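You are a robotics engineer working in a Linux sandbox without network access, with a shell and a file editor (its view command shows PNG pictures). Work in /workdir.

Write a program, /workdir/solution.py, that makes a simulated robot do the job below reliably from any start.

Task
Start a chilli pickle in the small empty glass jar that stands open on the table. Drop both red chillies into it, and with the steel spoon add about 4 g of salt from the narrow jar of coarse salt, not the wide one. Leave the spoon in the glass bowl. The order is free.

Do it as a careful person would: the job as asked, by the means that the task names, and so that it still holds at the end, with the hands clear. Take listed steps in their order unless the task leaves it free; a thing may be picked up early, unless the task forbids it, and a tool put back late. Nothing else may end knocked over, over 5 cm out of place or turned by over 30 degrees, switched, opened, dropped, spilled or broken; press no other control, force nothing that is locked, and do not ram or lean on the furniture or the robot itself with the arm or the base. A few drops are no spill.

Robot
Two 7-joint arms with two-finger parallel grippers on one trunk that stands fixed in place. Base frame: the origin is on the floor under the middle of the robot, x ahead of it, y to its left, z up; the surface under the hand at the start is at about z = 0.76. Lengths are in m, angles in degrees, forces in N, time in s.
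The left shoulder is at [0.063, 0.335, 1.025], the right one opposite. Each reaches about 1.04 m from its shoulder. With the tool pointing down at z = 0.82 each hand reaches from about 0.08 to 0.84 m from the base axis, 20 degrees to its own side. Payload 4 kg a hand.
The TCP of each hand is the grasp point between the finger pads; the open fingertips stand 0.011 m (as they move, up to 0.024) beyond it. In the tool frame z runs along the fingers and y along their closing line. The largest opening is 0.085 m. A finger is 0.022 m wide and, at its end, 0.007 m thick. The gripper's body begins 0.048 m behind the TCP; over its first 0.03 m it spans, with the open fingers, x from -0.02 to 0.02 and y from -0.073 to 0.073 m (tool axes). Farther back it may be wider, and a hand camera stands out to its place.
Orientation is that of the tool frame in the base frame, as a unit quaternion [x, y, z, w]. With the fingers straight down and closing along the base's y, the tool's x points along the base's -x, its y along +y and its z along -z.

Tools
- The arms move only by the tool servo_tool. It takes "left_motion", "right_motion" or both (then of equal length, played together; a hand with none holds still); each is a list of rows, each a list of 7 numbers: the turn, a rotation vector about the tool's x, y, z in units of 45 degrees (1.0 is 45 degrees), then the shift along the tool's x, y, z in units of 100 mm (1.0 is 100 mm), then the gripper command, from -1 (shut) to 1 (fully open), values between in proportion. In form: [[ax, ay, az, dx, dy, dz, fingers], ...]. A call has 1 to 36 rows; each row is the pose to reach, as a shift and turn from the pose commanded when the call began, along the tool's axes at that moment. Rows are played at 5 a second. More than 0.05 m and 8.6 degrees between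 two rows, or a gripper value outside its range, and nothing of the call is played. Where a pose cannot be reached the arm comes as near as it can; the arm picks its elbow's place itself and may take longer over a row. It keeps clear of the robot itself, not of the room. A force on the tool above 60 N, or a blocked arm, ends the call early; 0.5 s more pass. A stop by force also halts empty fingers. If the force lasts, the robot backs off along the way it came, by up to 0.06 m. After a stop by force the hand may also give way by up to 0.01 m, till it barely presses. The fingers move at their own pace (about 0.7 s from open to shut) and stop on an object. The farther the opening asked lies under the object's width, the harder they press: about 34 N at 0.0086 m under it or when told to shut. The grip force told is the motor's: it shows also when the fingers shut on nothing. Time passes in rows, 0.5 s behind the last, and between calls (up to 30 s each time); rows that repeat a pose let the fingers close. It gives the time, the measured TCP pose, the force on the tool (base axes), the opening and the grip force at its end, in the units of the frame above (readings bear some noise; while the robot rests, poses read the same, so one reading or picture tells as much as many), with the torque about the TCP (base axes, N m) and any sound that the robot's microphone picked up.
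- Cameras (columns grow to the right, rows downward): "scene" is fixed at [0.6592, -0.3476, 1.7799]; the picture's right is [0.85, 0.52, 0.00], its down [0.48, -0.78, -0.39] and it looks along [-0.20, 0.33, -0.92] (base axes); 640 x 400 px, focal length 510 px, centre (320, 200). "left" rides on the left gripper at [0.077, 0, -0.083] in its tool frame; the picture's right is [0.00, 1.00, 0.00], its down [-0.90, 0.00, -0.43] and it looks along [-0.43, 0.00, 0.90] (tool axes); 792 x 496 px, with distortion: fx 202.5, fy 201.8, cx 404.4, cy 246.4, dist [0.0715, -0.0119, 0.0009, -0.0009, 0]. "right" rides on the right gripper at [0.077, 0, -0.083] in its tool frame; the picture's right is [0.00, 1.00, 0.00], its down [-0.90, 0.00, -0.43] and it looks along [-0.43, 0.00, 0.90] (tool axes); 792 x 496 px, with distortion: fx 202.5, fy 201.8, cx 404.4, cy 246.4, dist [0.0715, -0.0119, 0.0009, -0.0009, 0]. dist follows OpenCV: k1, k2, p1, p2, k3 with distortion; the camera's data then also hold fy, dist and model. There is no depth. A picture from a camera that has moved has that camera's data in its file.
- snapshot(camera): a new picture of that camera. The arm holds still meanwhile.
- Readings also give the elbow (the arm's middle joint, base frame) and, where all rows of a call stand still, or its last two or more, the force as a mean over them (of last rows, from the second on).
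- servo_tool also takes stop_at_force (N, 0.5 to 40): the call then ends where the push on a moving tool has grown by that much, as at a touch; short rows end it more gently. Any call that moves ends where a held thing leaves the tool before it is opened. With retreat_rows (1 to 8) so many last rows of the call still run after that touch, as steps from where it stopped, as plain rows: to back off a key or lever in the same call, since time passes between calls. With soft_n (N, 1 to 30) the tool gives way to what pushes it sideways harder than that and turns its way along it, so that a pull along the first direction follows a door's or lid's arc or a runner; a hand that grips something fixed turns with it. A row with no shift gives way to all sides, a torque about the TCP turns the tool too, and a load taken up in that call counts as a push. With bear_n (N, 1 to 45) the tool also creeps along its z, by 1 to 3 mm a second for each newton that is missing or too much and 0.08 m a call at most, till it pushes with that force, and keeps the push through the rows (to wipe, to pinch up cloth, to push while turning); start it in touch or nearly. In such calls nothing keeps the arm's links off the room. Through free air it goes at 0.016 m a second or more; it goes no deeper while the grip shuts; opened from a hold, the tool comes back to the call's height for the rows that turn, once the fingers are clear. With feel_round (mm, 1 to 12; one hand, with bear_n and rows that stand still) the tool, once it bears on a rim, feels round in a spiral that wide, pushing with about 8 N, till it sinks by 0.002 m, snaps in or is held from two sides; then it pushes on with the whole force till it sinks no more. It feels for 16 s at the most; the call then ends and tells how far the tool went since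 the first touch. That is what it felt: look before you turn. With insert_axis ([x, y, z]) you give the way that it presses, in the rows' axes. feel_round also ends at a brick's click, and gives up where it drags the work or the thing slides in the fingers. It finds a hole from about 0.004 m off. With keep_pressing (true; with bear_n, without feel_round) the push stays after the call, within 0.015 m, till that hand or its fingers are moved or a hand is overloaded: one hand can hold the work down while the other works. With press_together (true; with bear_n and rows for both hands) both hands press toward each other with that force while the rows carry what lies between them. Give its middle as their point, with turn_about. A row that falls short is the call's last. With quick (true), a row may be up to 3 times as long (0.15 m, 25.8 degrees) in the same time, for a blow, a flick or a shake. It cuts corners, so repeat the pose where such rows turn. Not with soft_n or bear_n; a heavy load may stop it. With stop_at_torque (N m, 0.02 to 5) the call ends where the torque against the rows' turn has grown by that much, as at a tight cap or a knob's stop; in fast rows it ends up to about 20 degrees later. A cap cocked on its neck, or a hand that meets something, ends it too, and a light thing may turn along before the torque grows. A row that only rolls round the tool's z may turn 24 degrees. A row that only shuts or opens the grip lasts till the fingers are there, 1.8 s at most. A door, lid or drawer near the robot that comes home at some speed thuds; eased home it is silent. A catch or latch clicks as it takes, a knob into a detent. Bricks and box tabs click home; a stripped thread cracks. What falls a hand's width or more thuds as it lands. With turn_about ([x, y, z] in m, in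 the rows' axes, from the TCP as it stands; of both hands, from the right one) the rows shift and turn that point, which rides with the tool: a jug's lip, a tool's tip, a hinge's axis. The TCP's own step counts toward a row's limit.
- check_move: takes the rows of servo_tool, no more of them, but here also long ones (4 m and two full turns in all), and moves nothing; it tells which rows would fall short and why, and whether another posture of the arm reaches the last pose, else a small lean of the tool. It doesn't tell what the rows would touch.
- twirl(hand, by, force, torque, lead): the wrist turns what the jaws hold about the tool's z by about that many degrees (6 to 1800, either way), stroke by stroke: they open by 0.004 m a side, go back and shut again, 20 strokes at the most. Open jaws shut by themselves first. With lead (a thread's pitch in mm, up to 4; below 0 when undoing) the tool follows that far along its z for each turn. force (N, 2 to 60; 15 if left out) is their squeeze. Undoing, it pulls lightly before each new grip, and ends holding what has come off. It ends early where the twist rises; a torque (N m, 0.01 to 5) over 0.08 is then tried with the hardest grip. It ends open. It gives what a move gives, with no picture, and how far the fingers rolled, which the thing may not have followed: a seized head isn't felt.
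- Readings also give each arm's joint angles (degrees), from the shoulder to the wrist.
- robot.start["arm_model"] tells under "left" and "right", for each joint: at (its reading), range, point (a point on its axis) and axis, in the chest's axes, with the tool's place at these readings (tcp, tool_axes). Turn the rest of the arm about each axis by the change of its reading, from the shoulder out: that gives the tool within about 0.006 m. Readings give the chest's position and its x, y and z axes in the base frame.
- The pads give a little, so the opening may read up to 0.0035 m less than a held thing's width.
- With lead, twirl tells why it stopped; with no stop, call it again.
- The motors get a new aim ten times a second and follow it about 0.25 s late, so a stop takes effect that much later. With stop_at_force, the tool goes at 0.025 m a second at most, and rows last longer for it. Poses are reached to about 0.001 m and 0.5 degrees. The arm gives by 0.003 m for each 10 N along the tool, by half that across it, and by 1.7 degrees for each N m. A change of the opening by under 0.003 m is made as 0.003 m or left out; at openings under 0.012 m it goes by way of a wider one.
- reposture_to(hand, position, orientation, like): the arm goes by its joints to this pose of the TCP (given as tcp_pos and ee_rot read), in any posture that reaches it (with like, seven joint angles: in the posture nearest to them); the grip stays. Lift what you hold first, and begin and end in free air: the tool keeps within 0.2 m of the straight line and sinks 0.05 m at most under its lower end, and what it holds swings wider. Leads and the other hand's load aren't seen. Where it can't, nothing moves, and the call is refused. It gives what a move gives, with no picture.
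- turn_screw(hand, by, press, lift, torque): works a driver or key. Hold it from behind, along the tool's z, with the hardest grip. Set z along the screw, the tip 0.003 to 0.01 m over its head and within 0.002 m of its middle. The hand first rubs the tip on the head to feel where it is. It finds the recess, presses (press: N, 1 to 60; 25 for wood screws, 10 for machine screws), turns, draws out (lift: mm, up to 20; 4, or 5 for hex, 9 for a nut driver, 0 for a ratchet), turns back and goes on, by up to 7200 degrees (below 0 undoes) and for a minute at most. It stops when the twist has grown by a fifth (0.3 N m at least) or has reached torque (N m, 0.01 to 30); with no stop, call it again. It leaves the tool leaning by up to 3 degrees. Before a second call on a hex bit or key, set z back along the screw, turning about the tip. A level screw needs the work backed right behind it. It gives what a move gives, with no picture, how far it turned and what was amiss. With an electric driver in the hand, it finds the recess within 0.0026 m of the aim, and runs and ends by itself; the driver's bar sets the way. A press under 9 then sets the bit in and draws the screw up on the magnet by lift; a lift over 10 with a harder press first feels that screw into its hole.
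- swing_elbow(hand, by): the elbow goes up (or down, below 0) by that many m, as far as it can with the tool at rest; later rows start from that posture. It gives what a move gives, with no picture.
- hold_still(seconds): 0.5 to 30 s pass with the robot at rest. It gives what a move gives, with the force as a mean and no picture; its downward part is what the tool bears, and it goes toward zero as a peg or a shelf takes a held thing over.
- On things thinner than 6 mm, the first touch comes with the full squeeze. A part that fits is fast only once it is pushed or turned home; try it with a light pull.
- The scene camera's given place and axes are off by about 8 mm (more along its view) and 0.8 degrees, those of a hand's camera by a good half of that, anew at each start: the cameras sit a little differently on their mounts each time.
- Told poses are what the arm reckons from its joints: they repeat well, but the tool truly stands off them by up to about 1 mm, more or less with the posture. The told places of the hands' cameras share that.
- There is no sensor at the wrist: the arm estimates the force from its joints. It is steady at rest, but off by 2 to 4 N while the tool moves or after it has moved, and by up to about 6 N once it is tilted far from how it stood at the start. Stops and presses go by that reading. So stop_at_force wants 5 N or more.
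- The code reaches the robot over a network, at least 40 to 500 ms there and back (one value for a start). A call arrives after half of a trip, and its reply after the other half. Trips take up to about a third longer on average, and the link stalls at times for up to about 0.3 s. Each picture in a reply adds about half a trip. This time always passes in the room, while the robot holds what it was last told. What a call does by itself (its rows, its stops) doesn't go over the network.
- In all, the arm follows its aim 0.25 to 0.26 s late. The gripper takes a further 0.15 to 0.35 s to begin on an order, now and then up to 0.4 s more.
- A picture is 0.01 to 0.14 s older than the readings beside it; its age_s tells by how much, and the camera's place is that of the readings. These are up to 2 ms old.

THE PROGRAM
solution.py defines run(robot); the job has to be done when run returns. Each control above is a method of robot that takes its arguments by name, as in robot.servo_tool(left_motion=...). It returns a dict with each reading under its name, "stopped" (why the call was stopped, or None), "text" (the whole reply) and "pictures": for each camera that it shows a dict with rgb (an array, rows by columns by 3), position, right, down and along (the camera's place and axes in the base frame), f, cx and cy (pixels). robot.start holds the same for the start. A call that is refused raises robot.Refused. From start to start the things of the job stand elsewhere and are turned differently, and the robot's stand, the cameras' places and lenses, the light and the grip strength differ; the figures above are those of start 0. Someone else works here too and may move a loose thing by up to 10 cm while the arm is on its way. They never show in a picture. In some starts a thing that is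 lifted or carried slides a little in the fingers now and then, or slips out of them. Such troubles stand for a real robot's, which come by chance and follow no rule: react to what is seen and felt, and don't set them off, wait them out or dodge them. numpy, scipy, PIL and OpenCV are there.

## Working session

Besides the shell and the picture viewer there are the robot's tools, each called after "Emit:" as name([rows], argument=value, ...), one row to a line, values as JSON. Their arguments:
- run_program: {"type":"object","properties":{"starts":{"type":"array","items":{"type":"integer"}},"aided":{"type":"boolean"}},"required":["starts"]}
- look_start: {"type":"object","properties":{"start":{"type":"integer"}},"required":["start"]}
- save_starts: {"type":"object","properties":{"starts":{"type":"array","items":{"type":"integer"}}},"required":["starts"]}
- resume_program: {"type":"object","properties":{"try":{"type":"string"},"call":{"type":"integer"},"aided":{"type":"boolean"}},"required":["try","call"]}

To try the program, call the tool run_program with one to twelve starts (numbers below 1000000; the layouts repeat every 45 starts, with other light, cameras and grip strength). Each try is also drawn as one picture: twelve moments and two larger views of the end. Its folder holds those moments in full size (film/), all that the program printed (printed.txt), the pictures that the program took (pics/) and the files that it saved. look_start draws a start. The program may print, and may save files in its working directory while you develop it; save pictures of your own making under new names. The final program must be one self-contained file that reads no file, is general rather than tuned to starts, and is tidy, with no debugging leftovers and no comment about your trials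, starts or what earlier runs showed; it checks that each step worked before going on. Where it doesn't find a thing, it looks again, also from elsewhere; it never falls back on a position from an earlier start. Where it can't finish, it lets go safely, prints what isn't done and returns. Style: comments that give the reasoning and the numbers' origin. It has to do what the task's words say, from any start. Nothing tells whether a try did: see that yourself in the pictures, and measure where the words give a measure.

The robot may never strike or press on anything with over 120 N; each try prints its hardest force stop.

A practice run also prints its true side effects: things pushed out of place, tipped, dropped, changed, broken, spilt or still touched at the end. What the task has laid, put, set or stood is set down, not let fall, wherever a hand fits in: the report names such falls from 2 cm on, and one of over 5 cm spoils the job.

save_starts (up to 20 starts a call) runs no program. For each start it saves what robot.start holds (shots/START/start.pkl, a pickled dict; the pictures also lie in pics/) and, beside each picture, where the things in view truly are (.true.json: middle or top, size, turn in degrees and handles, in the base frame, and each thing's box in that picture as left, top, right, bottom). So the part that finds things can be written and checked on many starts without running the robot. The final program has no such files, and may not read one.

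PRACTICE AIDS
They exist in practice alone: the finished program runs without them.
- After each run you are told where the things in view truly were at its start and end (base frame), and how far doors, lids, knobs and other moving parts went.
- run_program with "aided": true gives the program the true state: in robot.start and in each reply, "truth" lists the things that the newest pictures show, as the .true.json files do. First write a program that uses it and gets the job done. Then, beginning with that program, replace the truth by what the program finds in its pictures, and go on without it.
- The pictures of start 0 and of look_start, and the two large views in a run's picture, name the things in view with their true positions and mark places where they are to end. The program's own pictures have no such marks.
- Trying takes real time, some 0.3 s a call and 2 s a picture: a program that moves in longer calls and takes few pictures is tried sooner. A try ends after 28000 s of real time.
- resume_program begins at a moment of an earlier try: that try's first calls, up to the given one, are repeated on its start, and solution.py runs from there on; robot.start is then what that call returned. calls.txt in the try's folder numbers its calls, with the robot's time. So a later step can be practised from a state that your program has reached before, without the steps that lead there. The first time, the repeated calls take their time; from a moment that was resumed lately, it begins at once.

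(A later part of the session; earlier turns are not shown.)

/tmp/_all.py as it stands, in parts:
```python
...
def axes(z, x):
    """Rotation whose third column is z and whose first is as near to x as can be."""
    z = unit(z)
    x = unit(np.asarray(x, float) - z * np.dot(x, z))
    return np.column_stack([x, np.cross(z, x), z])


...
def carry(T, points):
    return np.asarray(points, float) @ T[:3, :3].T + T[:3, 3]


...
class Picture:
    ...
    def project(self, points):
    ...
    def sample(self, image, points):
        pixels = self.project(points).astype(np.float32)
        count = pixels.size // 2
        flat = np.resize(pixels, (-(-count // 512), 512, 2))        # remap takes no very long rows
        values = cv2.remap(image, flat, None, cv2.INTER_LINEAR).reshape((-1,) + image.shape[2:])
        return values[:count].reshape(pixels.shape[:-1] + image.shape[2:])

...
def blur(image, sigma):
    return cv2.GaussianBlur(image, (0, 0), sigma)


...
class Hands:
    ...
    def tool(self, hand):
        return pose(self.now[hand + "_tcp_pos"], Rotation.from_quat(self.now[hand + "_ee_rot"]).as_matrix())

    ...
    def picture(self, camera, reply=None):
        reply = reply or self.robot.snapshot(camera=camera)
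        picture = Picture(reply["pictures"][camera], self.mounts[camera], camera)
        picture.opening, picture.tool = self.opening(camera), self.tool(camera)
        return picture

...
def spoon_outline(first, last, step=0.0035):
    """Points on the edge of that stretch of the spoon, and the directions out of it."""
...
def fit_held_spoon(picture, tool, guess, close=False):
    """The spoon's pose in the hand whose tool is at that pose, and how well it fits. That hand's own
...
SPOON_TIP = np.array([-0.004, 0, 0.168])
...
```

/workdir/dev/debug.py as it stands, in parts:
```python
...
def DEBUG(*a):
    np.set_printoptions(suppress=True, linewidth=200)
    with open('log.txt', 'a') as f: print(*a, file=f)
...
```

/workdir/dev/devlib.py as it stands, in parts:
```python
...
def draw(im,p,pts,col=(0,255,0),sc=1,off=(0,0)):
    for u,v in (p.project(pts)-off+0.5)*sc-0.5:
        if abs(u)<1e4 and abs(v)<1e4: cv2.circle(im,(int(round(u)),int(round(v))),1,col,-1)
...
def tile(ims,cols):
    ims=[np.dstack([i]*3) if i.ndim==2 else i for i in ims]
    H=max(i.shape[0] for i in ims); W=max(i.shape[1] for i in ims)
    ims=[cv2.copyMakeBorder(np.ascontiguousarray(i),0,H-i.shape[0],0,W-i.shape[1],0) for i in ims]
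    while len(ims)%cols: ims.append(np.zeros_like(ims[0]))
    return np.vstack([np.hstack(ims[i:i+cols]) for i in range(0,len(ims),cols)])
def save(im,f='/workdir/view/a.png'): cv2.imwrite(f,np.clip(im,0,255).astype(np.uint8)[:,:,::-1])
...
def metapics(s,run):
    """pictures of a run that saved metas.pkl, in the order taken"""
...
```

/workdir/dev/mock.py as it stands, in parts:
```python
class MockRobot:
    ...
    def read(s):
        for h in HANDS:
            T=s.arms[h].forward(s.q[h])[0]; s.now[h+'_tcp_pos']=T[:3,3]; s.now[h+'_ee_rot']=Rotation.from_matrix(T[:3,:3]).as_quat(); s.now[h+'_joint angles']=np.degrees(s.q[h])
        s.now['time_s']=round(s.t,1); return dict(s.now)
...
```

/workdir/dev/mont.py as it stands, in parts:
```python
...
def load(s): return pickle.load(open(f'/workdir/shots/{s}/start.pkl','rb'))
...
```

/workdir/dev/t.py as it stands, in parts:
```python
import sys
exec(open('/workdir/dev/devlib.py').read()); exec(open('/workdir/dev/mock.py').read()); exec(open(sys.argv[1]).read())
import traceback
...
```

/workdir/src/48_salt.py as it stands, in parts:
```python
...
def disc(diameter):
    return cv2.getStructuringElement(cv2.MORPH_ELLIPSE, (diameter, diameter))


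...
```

View /workdir/view/a.png

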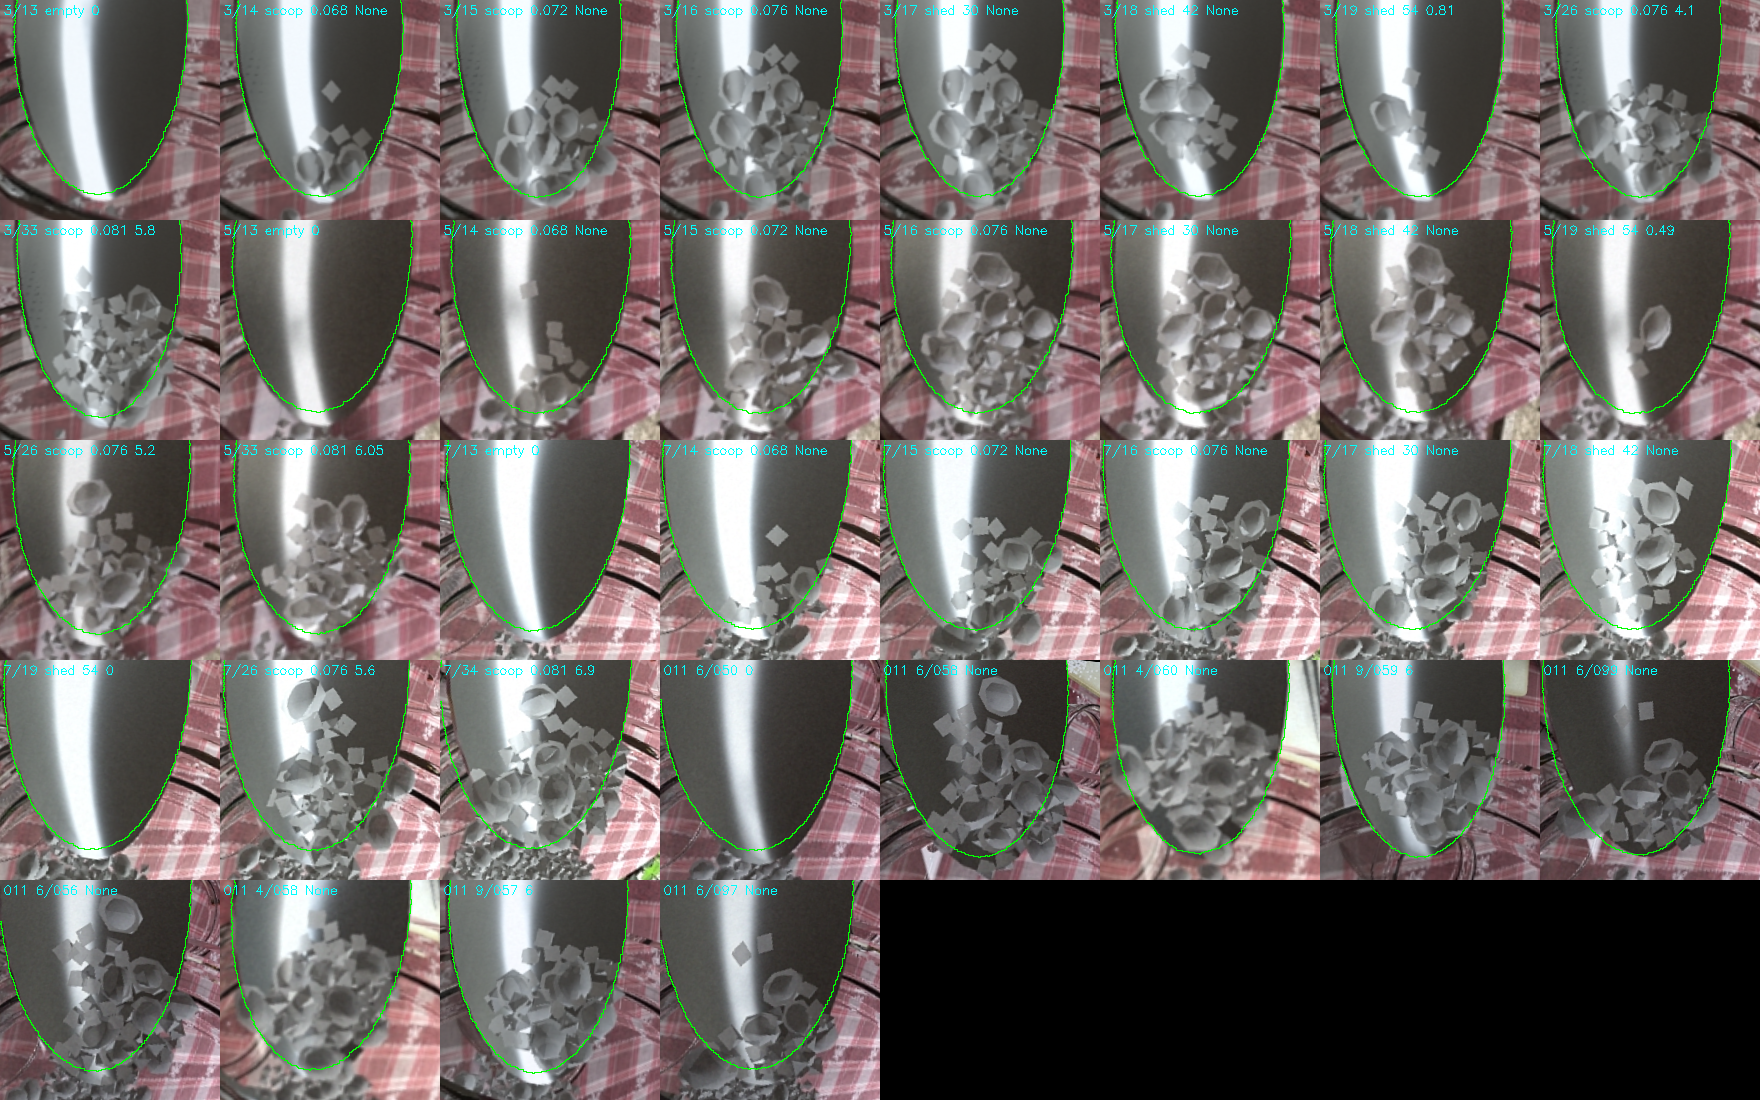

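```bash
cd /workdir; cat >> src/48_salt.py <<'EOF'


def salt_on_spoon(picture, spoon):
    """Grams in the spoon's bowl, from close by, good to about a quarter. Bare steel is smooth but for
    one long highlight; only among grains do edges run two ways at once."""
    step = 0.0002
    middle = carry(spoon, (-0.005, 0, 0.148))
    facing = axes(middle - picture.eye, spoon[:3, 2])
    points = middle + (np.moveaxis(np.indices((260, 220)), 0, -1) - [130, 110]) * step @ facing[:, :2].T
    outline = np.zeros(picture.rgb.shape[:2], np.uint8)
    cv2.fillPoly(outline, [np.int32(np.rint(picture.project(carry(spoon, spoon_outline(0.12, 1, 0.001)[0]))))], 1)
    bowl = picture.sample(outline, points)
    inner = np.float32(cv2.erode(bowl, disc(13)))
    grey = blur(np.log(picture.sample(picture.rgb.astype(np.float32).mean(2), points) + 20), 1.5)
    a, b = np.gradient(grey)
    size = np.hypot(a, b)
    a, b = (np.tanh(size / 0.015) * g / (size + 1e-9) * inner for g in (a, b))
    aa, bb, ab = (blur(g, 4.5) / (blur(inner, 4.5) + 1e-3) for g in (a * a, b * b, a * b))
    corners = (aa + bb) / 2 - np.hypot((aa - bb) / 2, ab)
    salt = cv2.morphologyEx(np.uint8(corners > CT) * bowl, cv2.MORPH_CLOSE, disc(15))
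    salt = cv2.erode(np.uint8(ndimage.binary_fill_holes(salt)) | 1 - bowl, disc(7)) & bowl
    area = salt.sum() * step ** 2
    if DEBUG: picture.mask, picture.points, picture.corners = salt, points, corners
    return area
EOF
cat > /tmp/l.py <<'EOF'
exec(open('/workdir/dev/devlib.py').read())
S=pickle.load(open('/workdir/dev/loads.pkl','rb'))
CT=float(sys.argv[1])
ims=[]
for name,p,sp,kn in S:
    if kn==0 and len(ims)%3: print(name,round(salt_on_spoon(p,sp)*1e6)); continue
    A=salt_on_spoon(p,sp); im=p.sample(p.rgb,p.points).copy()
    if len(sys.argv)>2: im=np.dstack([np.uint8(np.clip(p.corners*1000,0,255))]*3)
    e=cv2.dilate(p.mask,np.ones((3,3)))-p.mask; im[e>0]=(0,255,0)
    cv2.putText(im,f'{name[:15]} {kn}',(3,14),0,0.42,(0,255,255),1);cv2.putText(im,f'{A*1e6:.0f}',(3,34),0,0.6,(255,255,0),2); ims.append(im)
save(tile(ims,9))
EOF
python3 /tmp/l.py 0.06
```

```text
3/25 empty 0
3/32 empty 0
5/25 empty 62
5/32 empty 39
7/25 empty 0
7/33 empty 0
011 4/053 223
011 9/052 5
011 6/092 218
```

View /workdir/view/a.png

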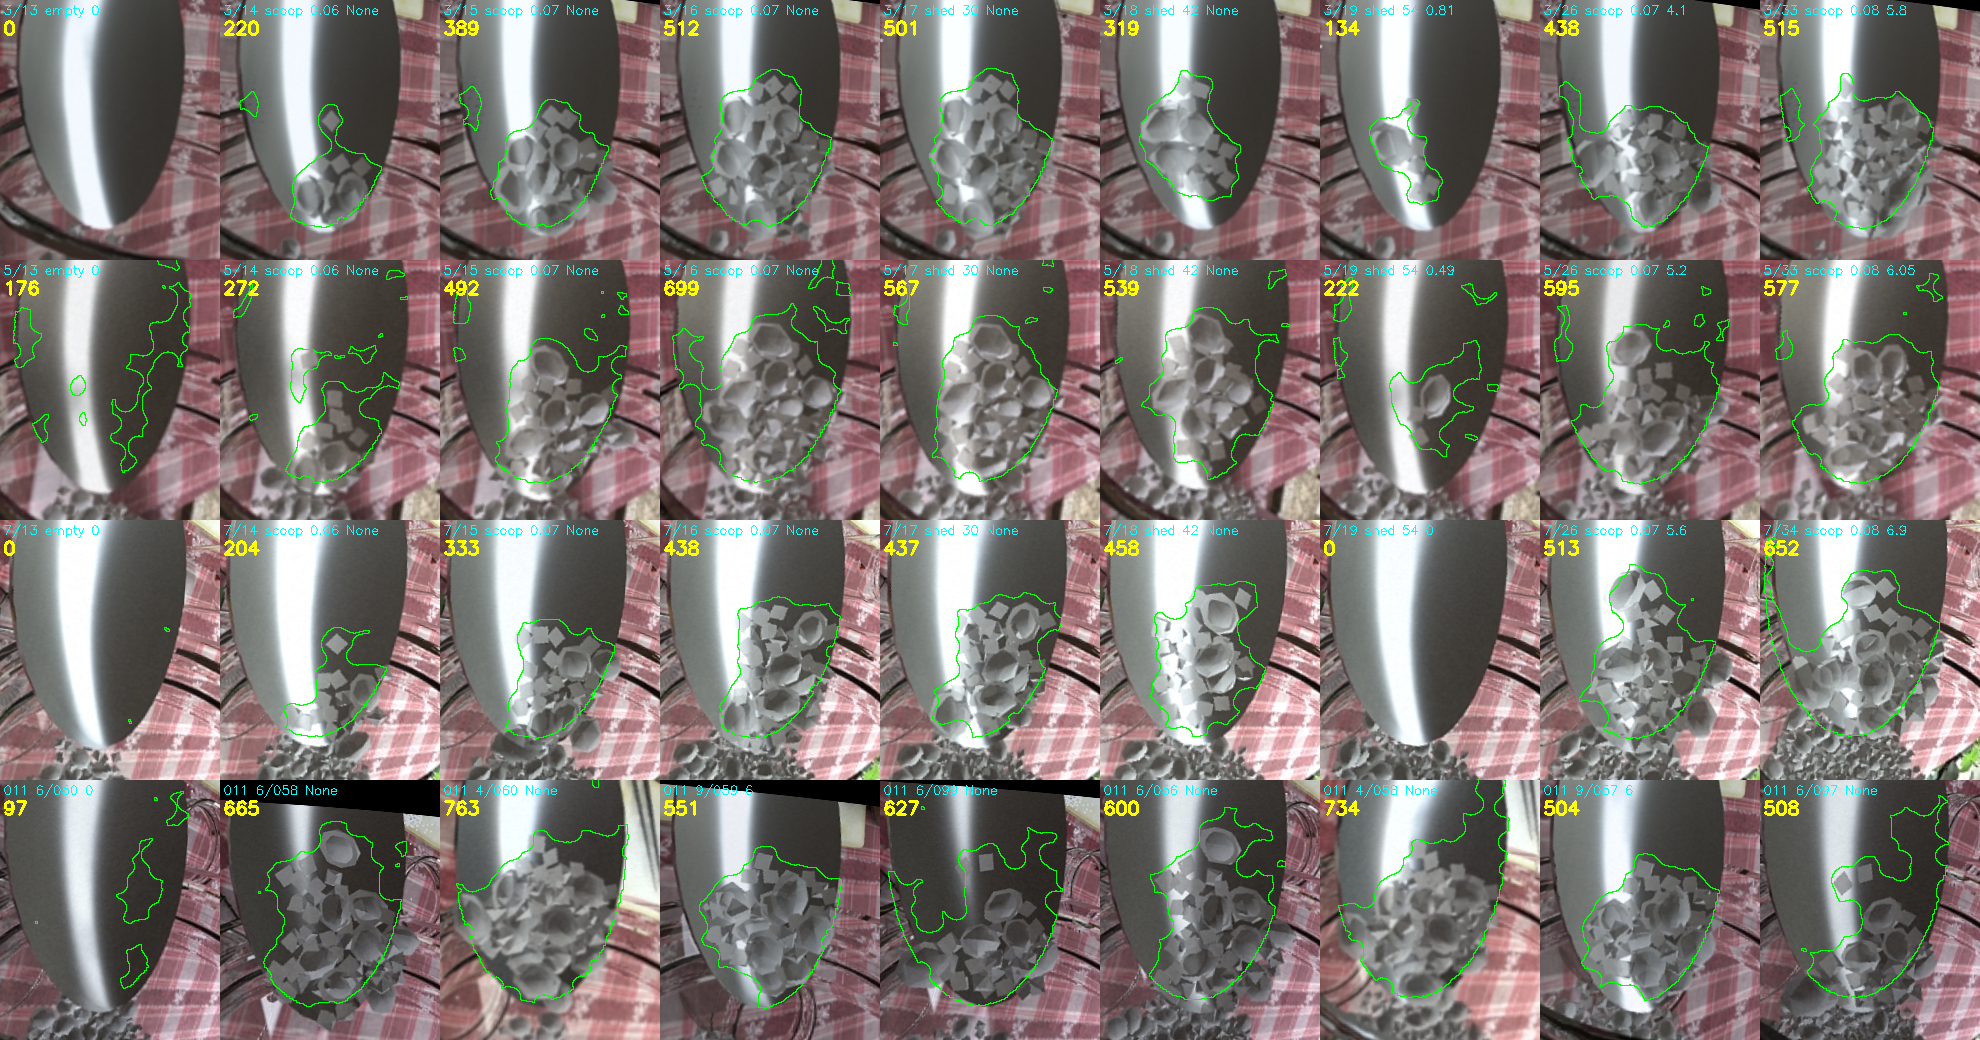

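```bash
cd /workdir; python3 - <<'EOF'
s=open('src/48_salt.py').read()
s=s.replace("""    grey = blur(np.log(picture.sample(picture.rgb.astype(np.float32).mean(2), points) + 20), 1.5)
    a, b = np.gradient(grey)
    size = np.hypot(a, b)
    a, b = (np.tanh(size / 0.015) * g / (size + 1e-9) * inner for g in (a, b))
""","""    a, b = np.gradient(blur(np.log(picture.sample(picture.rgb.astype(np.float32).mean(2), points) + 70), 1.8))
    size = np.hypot(a, b)
    noise = np.percentile(np.abs(a - blur(a, 6))[:110][inner[:110] > 0], 60)       # the bowl's rear half is mostly bare
    if DEBUG: picture.noise = noise
    a, b = (np.clip((size - NT * noise - 0.001) / 0.006, 0, 1) * g / (size + 1e-9) * inner for g in (a, b))
""")
open('src/48_salt.py','w').write(s)
s=open('/tmp/l.py').read()
s=s.replace("CT=float(sys.argv[1])","CT=float(sys.argv[1]); NT=float(sys.argv[2])").replace("len(sys.argv)>2","len(sys.argv)>3").replace("f'{A*1e6:.0f}'","f'{A*1e6:.0f}  {p.noise*1000:.1f}'")
open('/tmp/l.py','w').write(s)
EOF
python3 /tmp/l.py 0.06 3
```

```text
3/25 empty 0
3/32 empty 0
5/25 empty 11
5/32 empty 9
7/25 empty 0
7/33 empty 0
011 4/053 11
011 9/052 0
011 6/092 0
```

View /workdir/view/a.png

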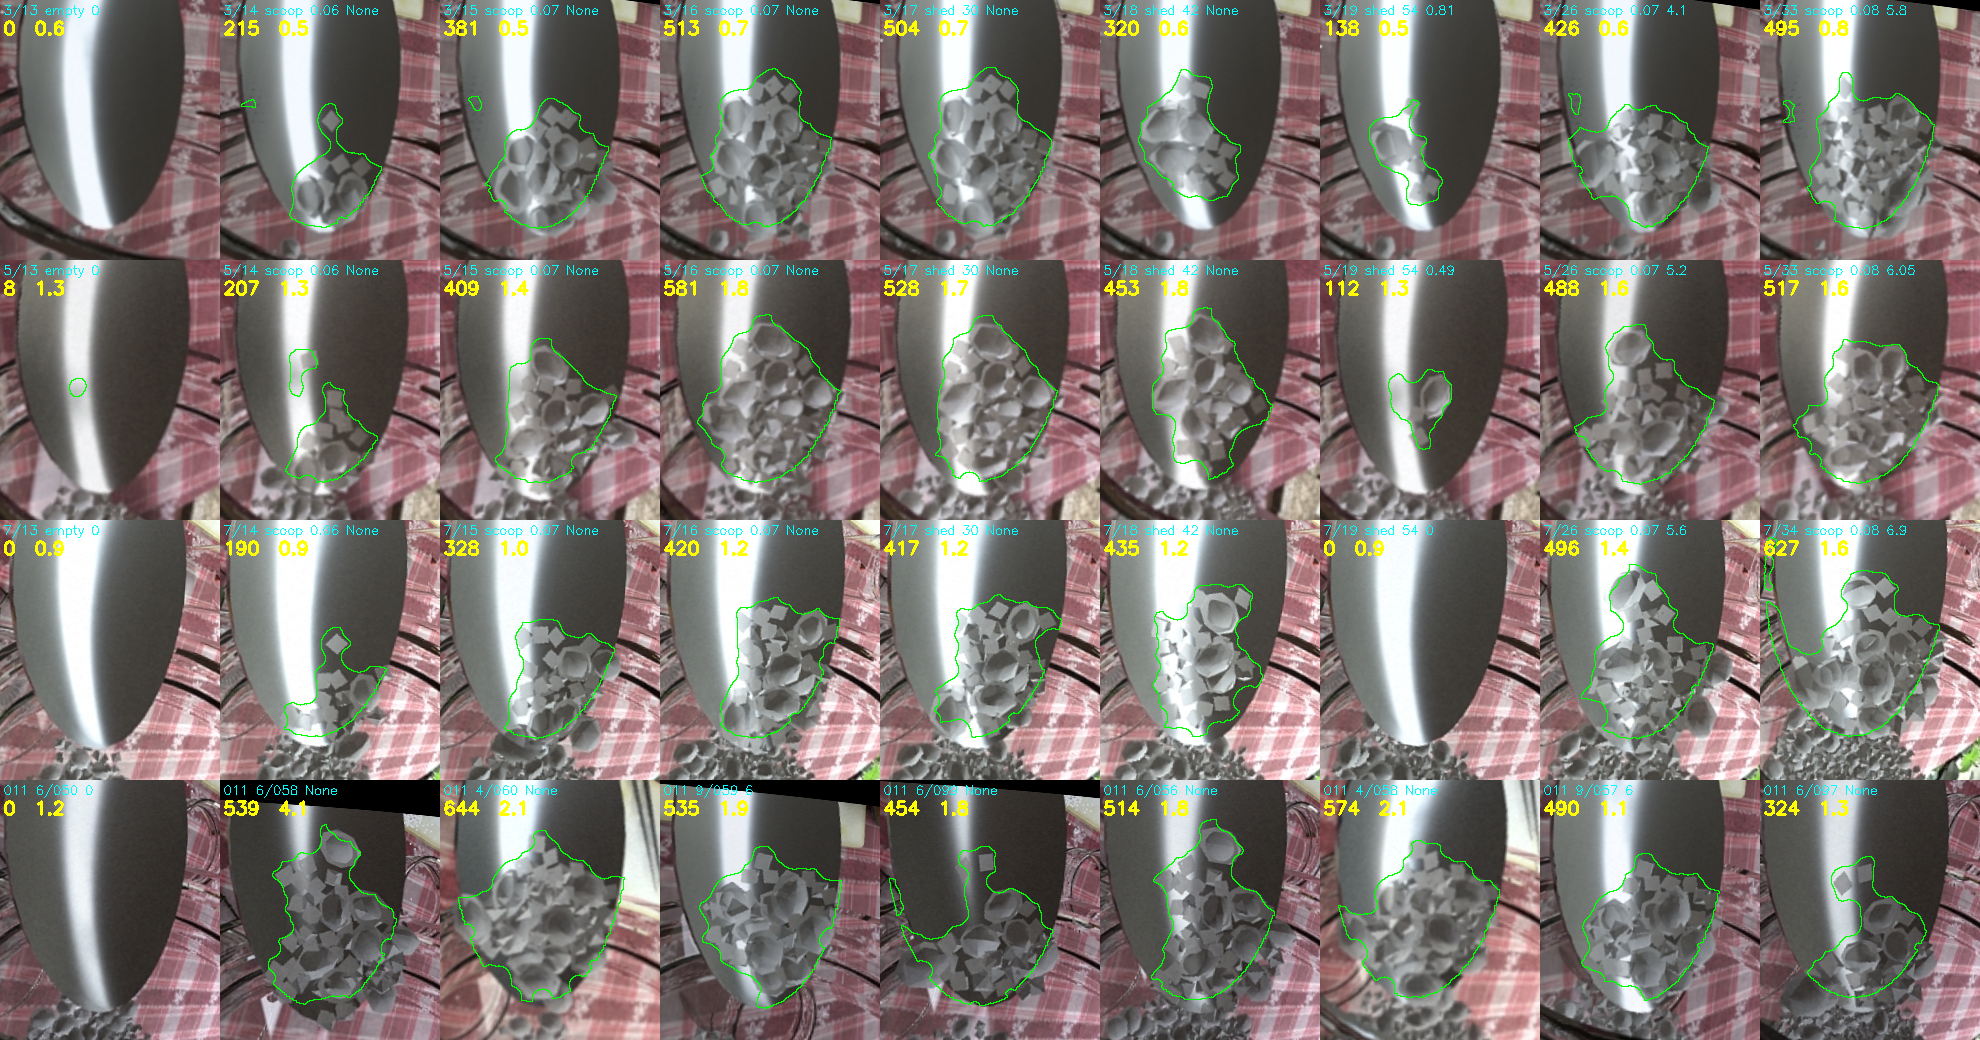

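```bash
cd /workdir; for s in 5 7; do echo == $s; grep -E "held spoon|check empty|dumped|scooped" runs/012_start$s/log.txt | cut -c1-150; done
cat > /tmp/d.py <<'EOF'
exec(open('/workdir/dev/devlib.py').read())
ims=[]
for s in (3,5,7):
    P=metapics(s,'012')
    for p in P:
        if p.name=='right' and (p.m['chain'][1:3]==['still_there','come_to'] or p.tag=='count'):
            g=p.m['in_hand']['right']
            print(s,p.k,p.tag,'believed tip',carry(g,SPOON_TIP).round(4),end=' ')
            seen,f=fit_held_spoon(p,p.tool,g)
            im=p.rgb.copy(); draw(im,p,carry(p.tool@g,spoon_outline(0.05,1)[0]),(0,255,0)); draw(im,p,carry(p.tool@seen,spoon_outline(0.05,1)[0]),(0,255,255))
            if s>3: ims.append(cv2.resize(im[130:330,320:490],None,fx=2,fy=2))
save(tile(ims,6))
EOF
python3 /tmp/d.py
```

```text
== 5
   held spoon False [ 0.0016 -0.0001 -0.0182 -0.4927 -0.1011] 0.45 [-0.0039  0.0002  0.1497]
   held spoon False [ 0.0023  0.0001 -0.02   -0.1433  0.2987] 0.45 [-0.0021 -0.0007  0.148 ]
   held spoon True [ 0.0016  0.0002 -0.0168 -1.6289 -0.2757] 0.36 [-0.0072  0.001   0.151 ]
   held spoon True [ 0.0009  0.0002 -0.017  -1.3674 -0.4792] 0.39 [-0.0071  0.0016  0.1509]
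scooped 98.5 [28, 30, 6, 85, 33, 38, 32] [-8, 64, -18, 60, 107, -80, -59] 0.0743 0.0131
   held spoon True [ 0.0004 -0.     -0.0177 -1.3786 -0.3769] 0.39 [-0.0076  0.0011  0.1502]
scooped 104.3 [28, 30, 6, 85, 33, 38, 32] [-9, 64, -18, 59, 107, -80, -60] 0.0743 0.0131
   held spoon True [-0.0002 -0.0001 -0.0177 -2.9781 -0.3275] 0.38 [-0.0129  0.0009  0.1498]
scooped 110.1 [28, 30, 6, 85, 33, 38, 32] [-8, 64, -18, 59, 107, -80, -60] 0.0743 0.0131
   held spoon True [-0.0005  0.     -0.0187 -3.1637 -0.5063] 0.4 [-0.0138  0.0015  0.1488]
   held spoon True [-0.0004 -0.0001 -0.0174 -3.0467 -0.2558] 0.39 [-0.0133  0.0006  0.1501]
   held spoon True [-0.0001 -0.0001 -0.0183 -3.1778 -0.3818] 0.41 [-0.0134  0.001   0.1492]
   check empty jar [ 0.8703 -0.0738  0.878 ] [-0.0005 -0.0001  0.    ] 0.43 [[0.87, -0.073, 0.819]]
   check empty jar [ 0.8703 -0.0726  0.878 ] [0.     0.0012 0.    ] 0.59 [[0.87, -0.073, 0.819]]
dumped 139.4 [10, 26, 1, 93, 30, 29, 46] [-9, 58, -9, 47, 131, -65, 17] 0.0741 0.0131
   check empty jar [ 0.8698 -0.0729  0.878 ] [-0.0006 -0.0003  0.    ] 0.67 [[0.87, -0.073, 0.819]]
   held spoon False [ 0.0014 -0.0001 -0.0167 -5.6497  0.4181] 0.39 [-0.0191 -0.0013  0.1501]
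   held spoon True [ 0.0011 -0.0002 -0.018  -6.1344 -0.3115] 0.4 [-0.0209  0.0007  0.1486]
   held spoon True [ 0.0007 -0.     -0.0177 -6.875  -0.2656] 0.37 [-0.0234  0.0008  0.1486]
scooped 155.3 [28, 30, 5, 85, 34, 39, 31] [-10, 67, -21, 59, 106, -81, -57] 0.0741 0.0131
   check empty jar [ 0.8705 -0.0739  0.878 ] [ 0.0007 -0.001   0.    ] 0.31 [[0.87, -0.073, 0.819]]
   check empty jar [ 0.8704 -0.0733  0.878 ] [-0.0001  0.0006  0.    ] 0.51 [[0.87, -0.073, 0.819]]
dumped 168.5 [10, 26, 1, 93, 31, 29, 45] [-8, 61, -6, 38, 131, -73, 14] 0.0741 0.0131
   check empty jar [ 0.8817 -0.0713  0.878 ] [0.0113 0.002  0.    ] 0.09 [[0.89, -0.069, 0.82]]
   held spoon False [ 0.0029 -0.0003 -0.0171 -9.6511  0.3314] 0.34 [-0.0292 -0.0013  0.1479]
   held spoon True [  0.003   -0.0001  -0.0178 -10.3099  -0.1589] 0.39 [-0.031   0.0003  0.1467]
   held spoon True [  0.0031  -0.0002  -0.0175 -11.5358  -0.1332] 0.38 [-0.0344  0.0002  0.1463]
scooped 185.2 [29, 30, 6, 85, 33, 38, 32] [-10, 69, -22, 60, 104, -82, -54] 0.0741 0.0131
== 7
   held spoon False [ 0.0002 -0.0001 -0.0188 -2.1467 -0.0067] 0.38 [-0.0101 -0.0001  0.1489]
   held spoon False [ 0.0036  0.0002 -0.0191 -3.6816 -0.0594] 0.4 [-0.0112  0.0004  0.1483]
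   held spoon True [ 0.0027  0.0002 -0.021  -3.8943 -0.7961] 0.38 [-0.0127  0.0025  0.1463]
   held spoon True [ 0.0026 -0.     -0.0204 -3.342  -0.7443] 0.37 [-0.0111  0.0022  0.1471]
scooped 96.5 [22, 24, -15, 97, 50, 36, 30] [-19, 43, -16, 123, 76, -74, -12] 0.0755 0.0127
   held spoon True [ 0.0026 -0.0001 -0.0208 -2.795  -0.8994] 0.38 [-0.0096  0.0025  0.1468]
scooped 101.8 [22, 24, -15, 97, 50, 36, 30] [-20, 43, -17, 123, 77, -73, -12] 0.0755 0.0127
   held spoon True [ 0.0021 -0.0005 -0.0213 -1.3765 -0.8575] 0.36 [-0.006   0.0021  0.1465]
scooped 107.0 [22, 24, -15, 97, 50, 36, 30] [-21, 42, -18, 123, 77, -72, -12] 0.0755 0.0127
   held spoon True [ 0.0018 -0.0006 -0.0206 -1.2422 -1.0083] 0.39 [-0.0059  0.0023  0.1472]
   held spoon True [ 0.0016 -0.0009 -0.0202 -0.9895 -1.0481] 0.37 [-0.0053  0.0022  0.1477]
   held spoon True [ 0.0015 -0.001  -0.0203 -1.1352 -1.0644] 0.37 [-0.0058  0.0022  0.1476]
   check empty jar [ 0.8487 -0.0748  0.878 ] [-0.0009 -0.0004  0.    ] 0.54 [[0.849, -0.075, 0.819]]
   check empty jar [ 0.8488 -0.075   0.878 ] [ 0.0001 -0.0002  0.    ] 0.6 [[0.849, -0.075, 0.819]]
dumped 133.8 [3, 24, -19, 96, 43, 28, 50] [-7, 53, -2, 56, 124, -62, 24] 0.0755 0.0127
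   check empty jar [ 0.8491 -0.0743  0.878 ] [0.0003 0.0008 0.    ] 0.76 [[0.849, -0.075, 0.819]]
   held spoon False [ 0.0042 -0.0006 -0.0203 -1.7737 -0.3338] 0.44 [-0.005   0.0004  0.1475]
   held spoon True [ 0.0037 -0.0009 -0.0208 -2.1649 -1.1571] 0.36 [-0.0066  0.0024  0.1469]
   held spoon True [ 0.0037 -0.0012 -0.0214 -1.1846 -1.2909] 0.35 [-0.0037  0.0026  0.1465]
scooped 148.3 [22, 24, -15, 96, 49, 36, 31] [-26, 44, -26, 122, 79, -66, -12] 0.0755 0.0127
   check empty jar [ 0.8482 -0.0744  0.878 ] [-0.0008 -0.0001  0.    ] 0.54 [[0.849, -0.075, 0.819]]
   check empty jar [ 0.8491 -0.0747  0.878 ] [ 0.0009 -0.0003  0.    ] 0.61 [[0.849, -0.075, 0.819]]
dumped 160.6 [2, 25, -19, 96, 42, 28, 51] [-10, 54, -10, 55, 130, -60, 21] 0.0755 0.0127
   check empty jar [ 0.8515 -0.0707  0.878 ] [0.0024 0.004  0.    ] 0.78 [[0.851, -0.071, 0.819]]
   check empty jar [ 0.8516 -0.0709  0.878 ] [ 0.0001 -0.0002  0.    ] 0.76 [[0.851, -0.071, 0.819]]
   held spoon False [ 0.0047 -0.0011 -0.0244  0.097  -0.5108] 0.46 [0.0009 0.0004 0.1436]
   held spoon True [ 0.0034 -0.0014 -0.0212 -0.7041 -1.3903] 0.33 [-0.0027  0.0027  0.1466]
   held spoon True [ 0.0034 -0.0016 -0.0193  1.4747 -0.7677] 0.32 [0.0037 0.0007 0.1487]
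scooped 179.1 [23, 24, -14, 96, 49, 36, 31] [-18, 40, -15, 122, 78, -72, -16] 0.0755 0.0127
3 20  believed tip [ 0.0078 -0.0024  0.1562]    held spoon False [ 0.0013 -0.0012 -0.0136  2.6388 -0.1996] 0.47 [ 0.0051 -0.0006  0.1544]
3 21  believed tip [ 0.0078 -0.0024  0.1562]    held spoon False [-0.0001 -0.0013 -0.0161  4.0235 -0.0119] 0.48 [ 0.0077 -0.0013  0.1517]
3 22 count believed tip [ 0.0078 -0.0024  0.1562]    held spoon False [ 0.0005 -0.0026 -0.0127 16.9136  0.9911] 0.04 [ 0.0455 -0.0055  0.1491]
3 27  believed tip [ 0.0125 -0.0016  0.1558]    held spoon False [-0.0003 -0.0009 -0.0136  5.6791  0.0706] 0.43 [ 0.0123 -0.0011  0.1539]
3 28  believed tip [ 0.0125 -0.0016  0.1558]    held spoon False [-0.0006 -0.0009 -0.0159  5.9449 -0.17  ] 0.48 [ 0.0128 -0.0004  0.1516]
3 29 count believed tip [ 0.0125 -0.0016  0.1558]    held spoon False [-0.0008 -0.0017 -0.0125 17.4962  0.6831] 0.05 [ 0.0459 -0.0037  0.1489]
5 20  believed tip [-0.0134  0.001   0.1492]    held spoon False [ 0.0026 -0.0002 -0.0174 -3.4576 -0.1401] 0.35 [-0.0115  0.0002  0.1501]
5 21  believed tip [-0.0134  0.001   0.1492]    held spoon False [ 0.0022 -0.0006 -0.0167 -6.1911 -0.1981] 0.34 [-0.0199  0.      0.1499]
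5 22 count believed tip [-0.0134  0.001   0.1492]    held spoon False [ 0.0003 -0.0002 -0.0182 -4.31    0.1323] 0.09 [-0.0163 -0.0006  0.149 ]
5 27  believed tip [-0.0234  0.0008  0.1486]    held spoon False [ 0.0027 -0.0002 -0.0171 -6.3332 -0.3709] 0.27 [-0.0198  0.0009  0.1495]
5 28  believed tip [-0.0234  0.0008  0.1486]    held spoon False [ 0.0024 -0.0001 -0.0174 -6.0479 -0.3027] 0.27 [-0.0193  0.0008  0.1493]
5 29 count believed tip [-0.0234  0.0008  0.1486]    held spoon False [ 0.0015  0.0002 -0.0177 -6.3524 -0.4407] 0.08 [-0.0211  0.0015  0.1489]
7 20  believed tip [-0.0058  0.0022  0.1476]    held spoon False [ 0.0031 -0.001  -0.0208 -0.6559 -0.6465] 0.36 [-0.0028  0.0009  0.1471]
7 21  believed tip [-0.0058  0.0022  0.1476]    held spoon False [ 0.0026 -0.0009 -0.0228 -0.0411 -0.7063] 0.33 [-0.0015  0.0012  0.1452]
7 22 count believed tip [-0.0058  0.0022  0.1476]    held spoon False [-0.0006 -0.0017 -0.0224  1.2893  0.2458] 0.12 [-0.0008 -0.0024  0.1457]
7 27  believed tip [-0.0037  0.0026  0.1465]    held spoon False [ 0.0047 -0.0013 -0.0221 -0.2556 -0.7433] 0.36 [-0.0001  0.0009  0.1459]
7 28  believed tip [-0.0037  0.0026  0.1465]    held spoon False [ 0.0035 -0.0013 -0.0247  1.6282 -0.9423] 0.35 [0.0042 0.0014 0.1433]
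7 29 count believed tip [-0.0037  0.0026  0.1465]    held spoon False [ 0.0019 -0.0014 -0.0233  1.73   -0.7064] 0.16 [0.003  0.0006 0.1448]
```

View /workdir/view/a.png

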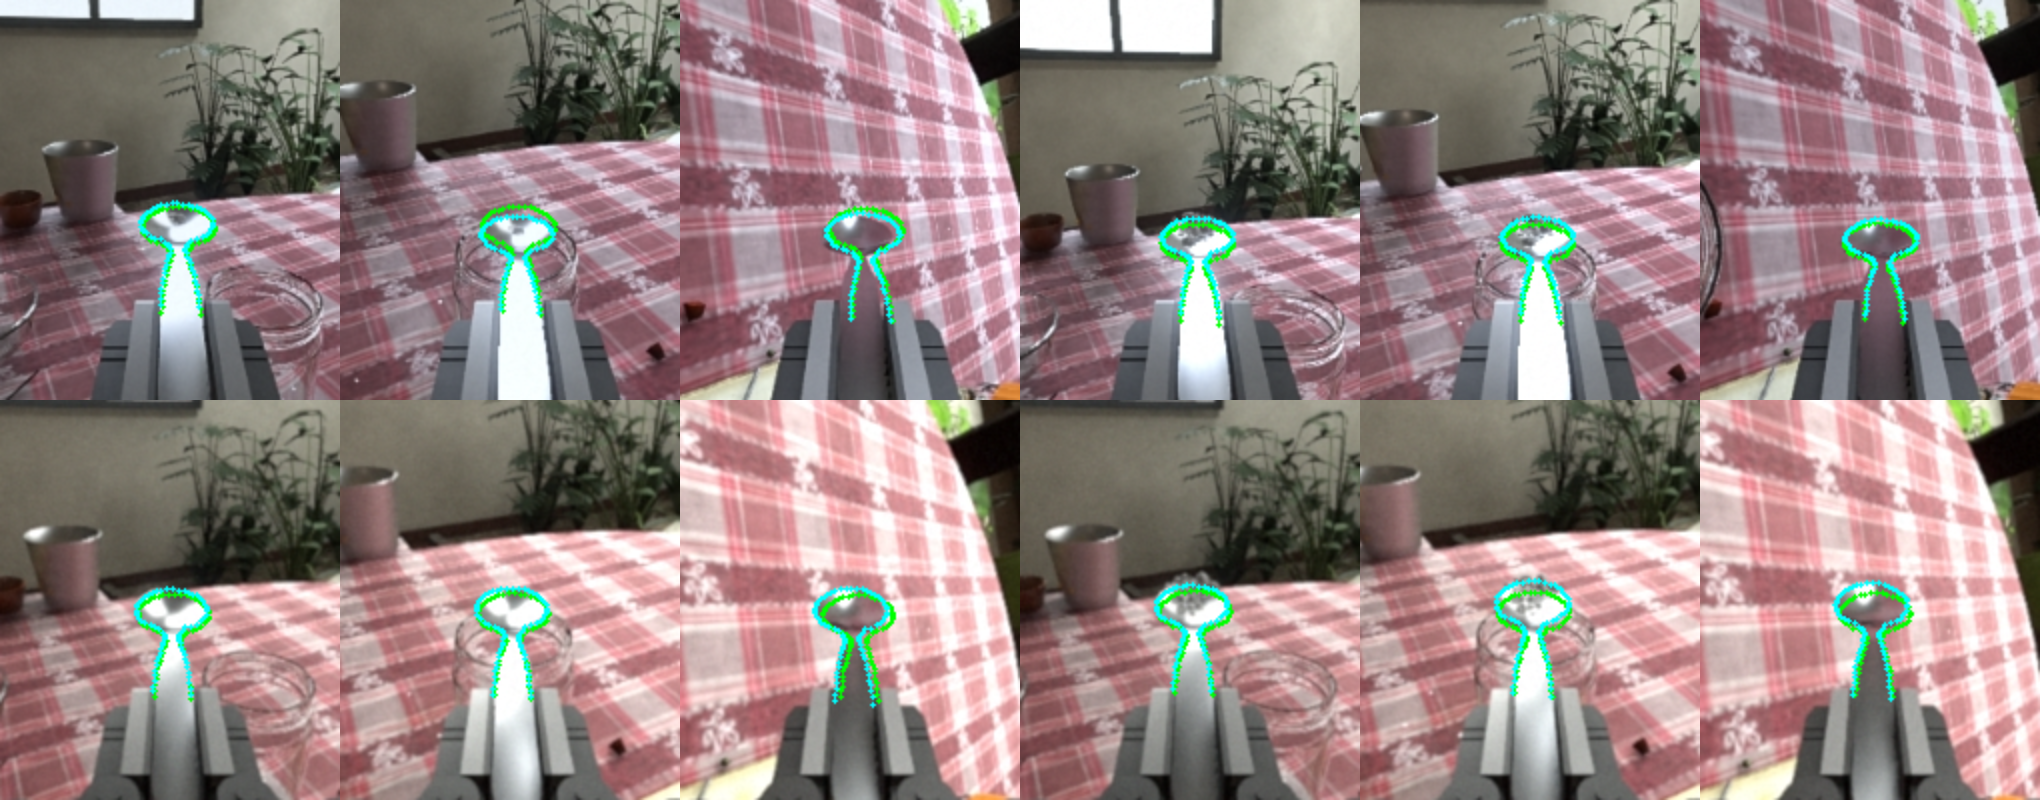

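```bash
cd /workdir; tail -12 runs/012_start8/calls.txt | cut -c1-260; cat runs/012_start8/log.txt | tail -8; cat runs/012_start8/printed.txt; ls runs/012_start8/film; head -c 1500 runs/012_start8/calls.txt
```

```text
16 44.4 s servo_tool
17 45.7 s servo_tool
18 47.0 s servo_tool
19 48.4 s servo_tool
20 53.3 s servo_tool
21 56.7 s servo_tool
22 57.7 s swing_elbow
23 57.9 s snapshot
24 60.2 s servo_tool
25 61.6 s servo_tool
26 63.2 s servo_tool
27 64.9 s hold_still
   spoon [ 7.3819  5.6336  0.0563 24.591   0.0001] 0.4
      pic 6 left 33.1  ['view', 'still_there', 'turn_spoon']
   check glass bowl [0.638  0.208  0.8114] [-0.0004  0.0002  0.    ] 0.65 [[0.638, 0.208, 0.787]]
   spoon [ 5.7139  6.3407  0.0608 24.6886 -0.0004] 0.33
   elbow right [-0.036  0.024  0.015] [ 34.  46. -14. 127.  -7. -58.  12.] (np.float64(0.0008549032141929501), np.float64(0.02513961896871709)) 57.7
      pic 7 right 57.7  ['view', 'still_there', 'take_spoon']
   check glass bowl [0.6385 0.2087 0.8114] [0.0005 0.0007 0.    ] 0.59 [[0.638, 0.208, 0.787]]
   spoon [216.0632   7.4769   0.0641  26.8226   0.0005] 0.3
Traceback (most recent call last):
  File "solution.py", line 1348, in run
    J.take_spoon(spoon); status(J, 'spoon')
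    ~~~~~~~~~~~~^^^^^^^
  File "solution.py", line 1143, in take_spoon
    self.go("right", up, step=0.02)
    ~~~~~~~^^^^^^^^^^^^^^^^^^^^^^^^
  File "solution.py", line 934, in go
    self.feel(hand, arrived)
    ~~~~~~~~~^^^^^^^^^^^^^^^
  File "solution.py", line 954, in feel
    raise Slipped("the %s slipped out of the %s hand" % (name, h))
<run_path>.Slipped: the spoon slipped out of the right hand
00_0s.png
01_5s.png
02_11s.png
03_11s.png
04_16s.png
05_31s.png
06_37s.png
07_44s.png
08_53s.png
09_53s.png
10_60s.png
11_65s.png
1 5.5 s servo_tool
2 5.7 s snapshot
3 10.8 s servo_tool
4 10.9 s snapshot
5 13.0 s servo_tool
6 13.2 s snapshot
7 15.8 s servo_tool
8 16.0 s snapshot
9 31.2 s servo_tool
10 33.1 s servo_tool
11 33.3 s snapshot
12 35.3 s servo_tool
13 37.0 s servo_tool
14 38.5 s servo_tool
15 39.8 s servo_tool
16 44.4 s servo_tool
17 45.7 s servo_tool
18 47.0 s servo_tool
19 48.4 s servo_tool
20 53.3 s servo_tool
21 56.7 s servo_tool
22 57.7 s swing_elbow
23 57.9 s snapshot
24 60.2 s servo_tool
25 61.6 s servo_tool
26 63.2 s servo_tool
27 64.9 s hold_still
```

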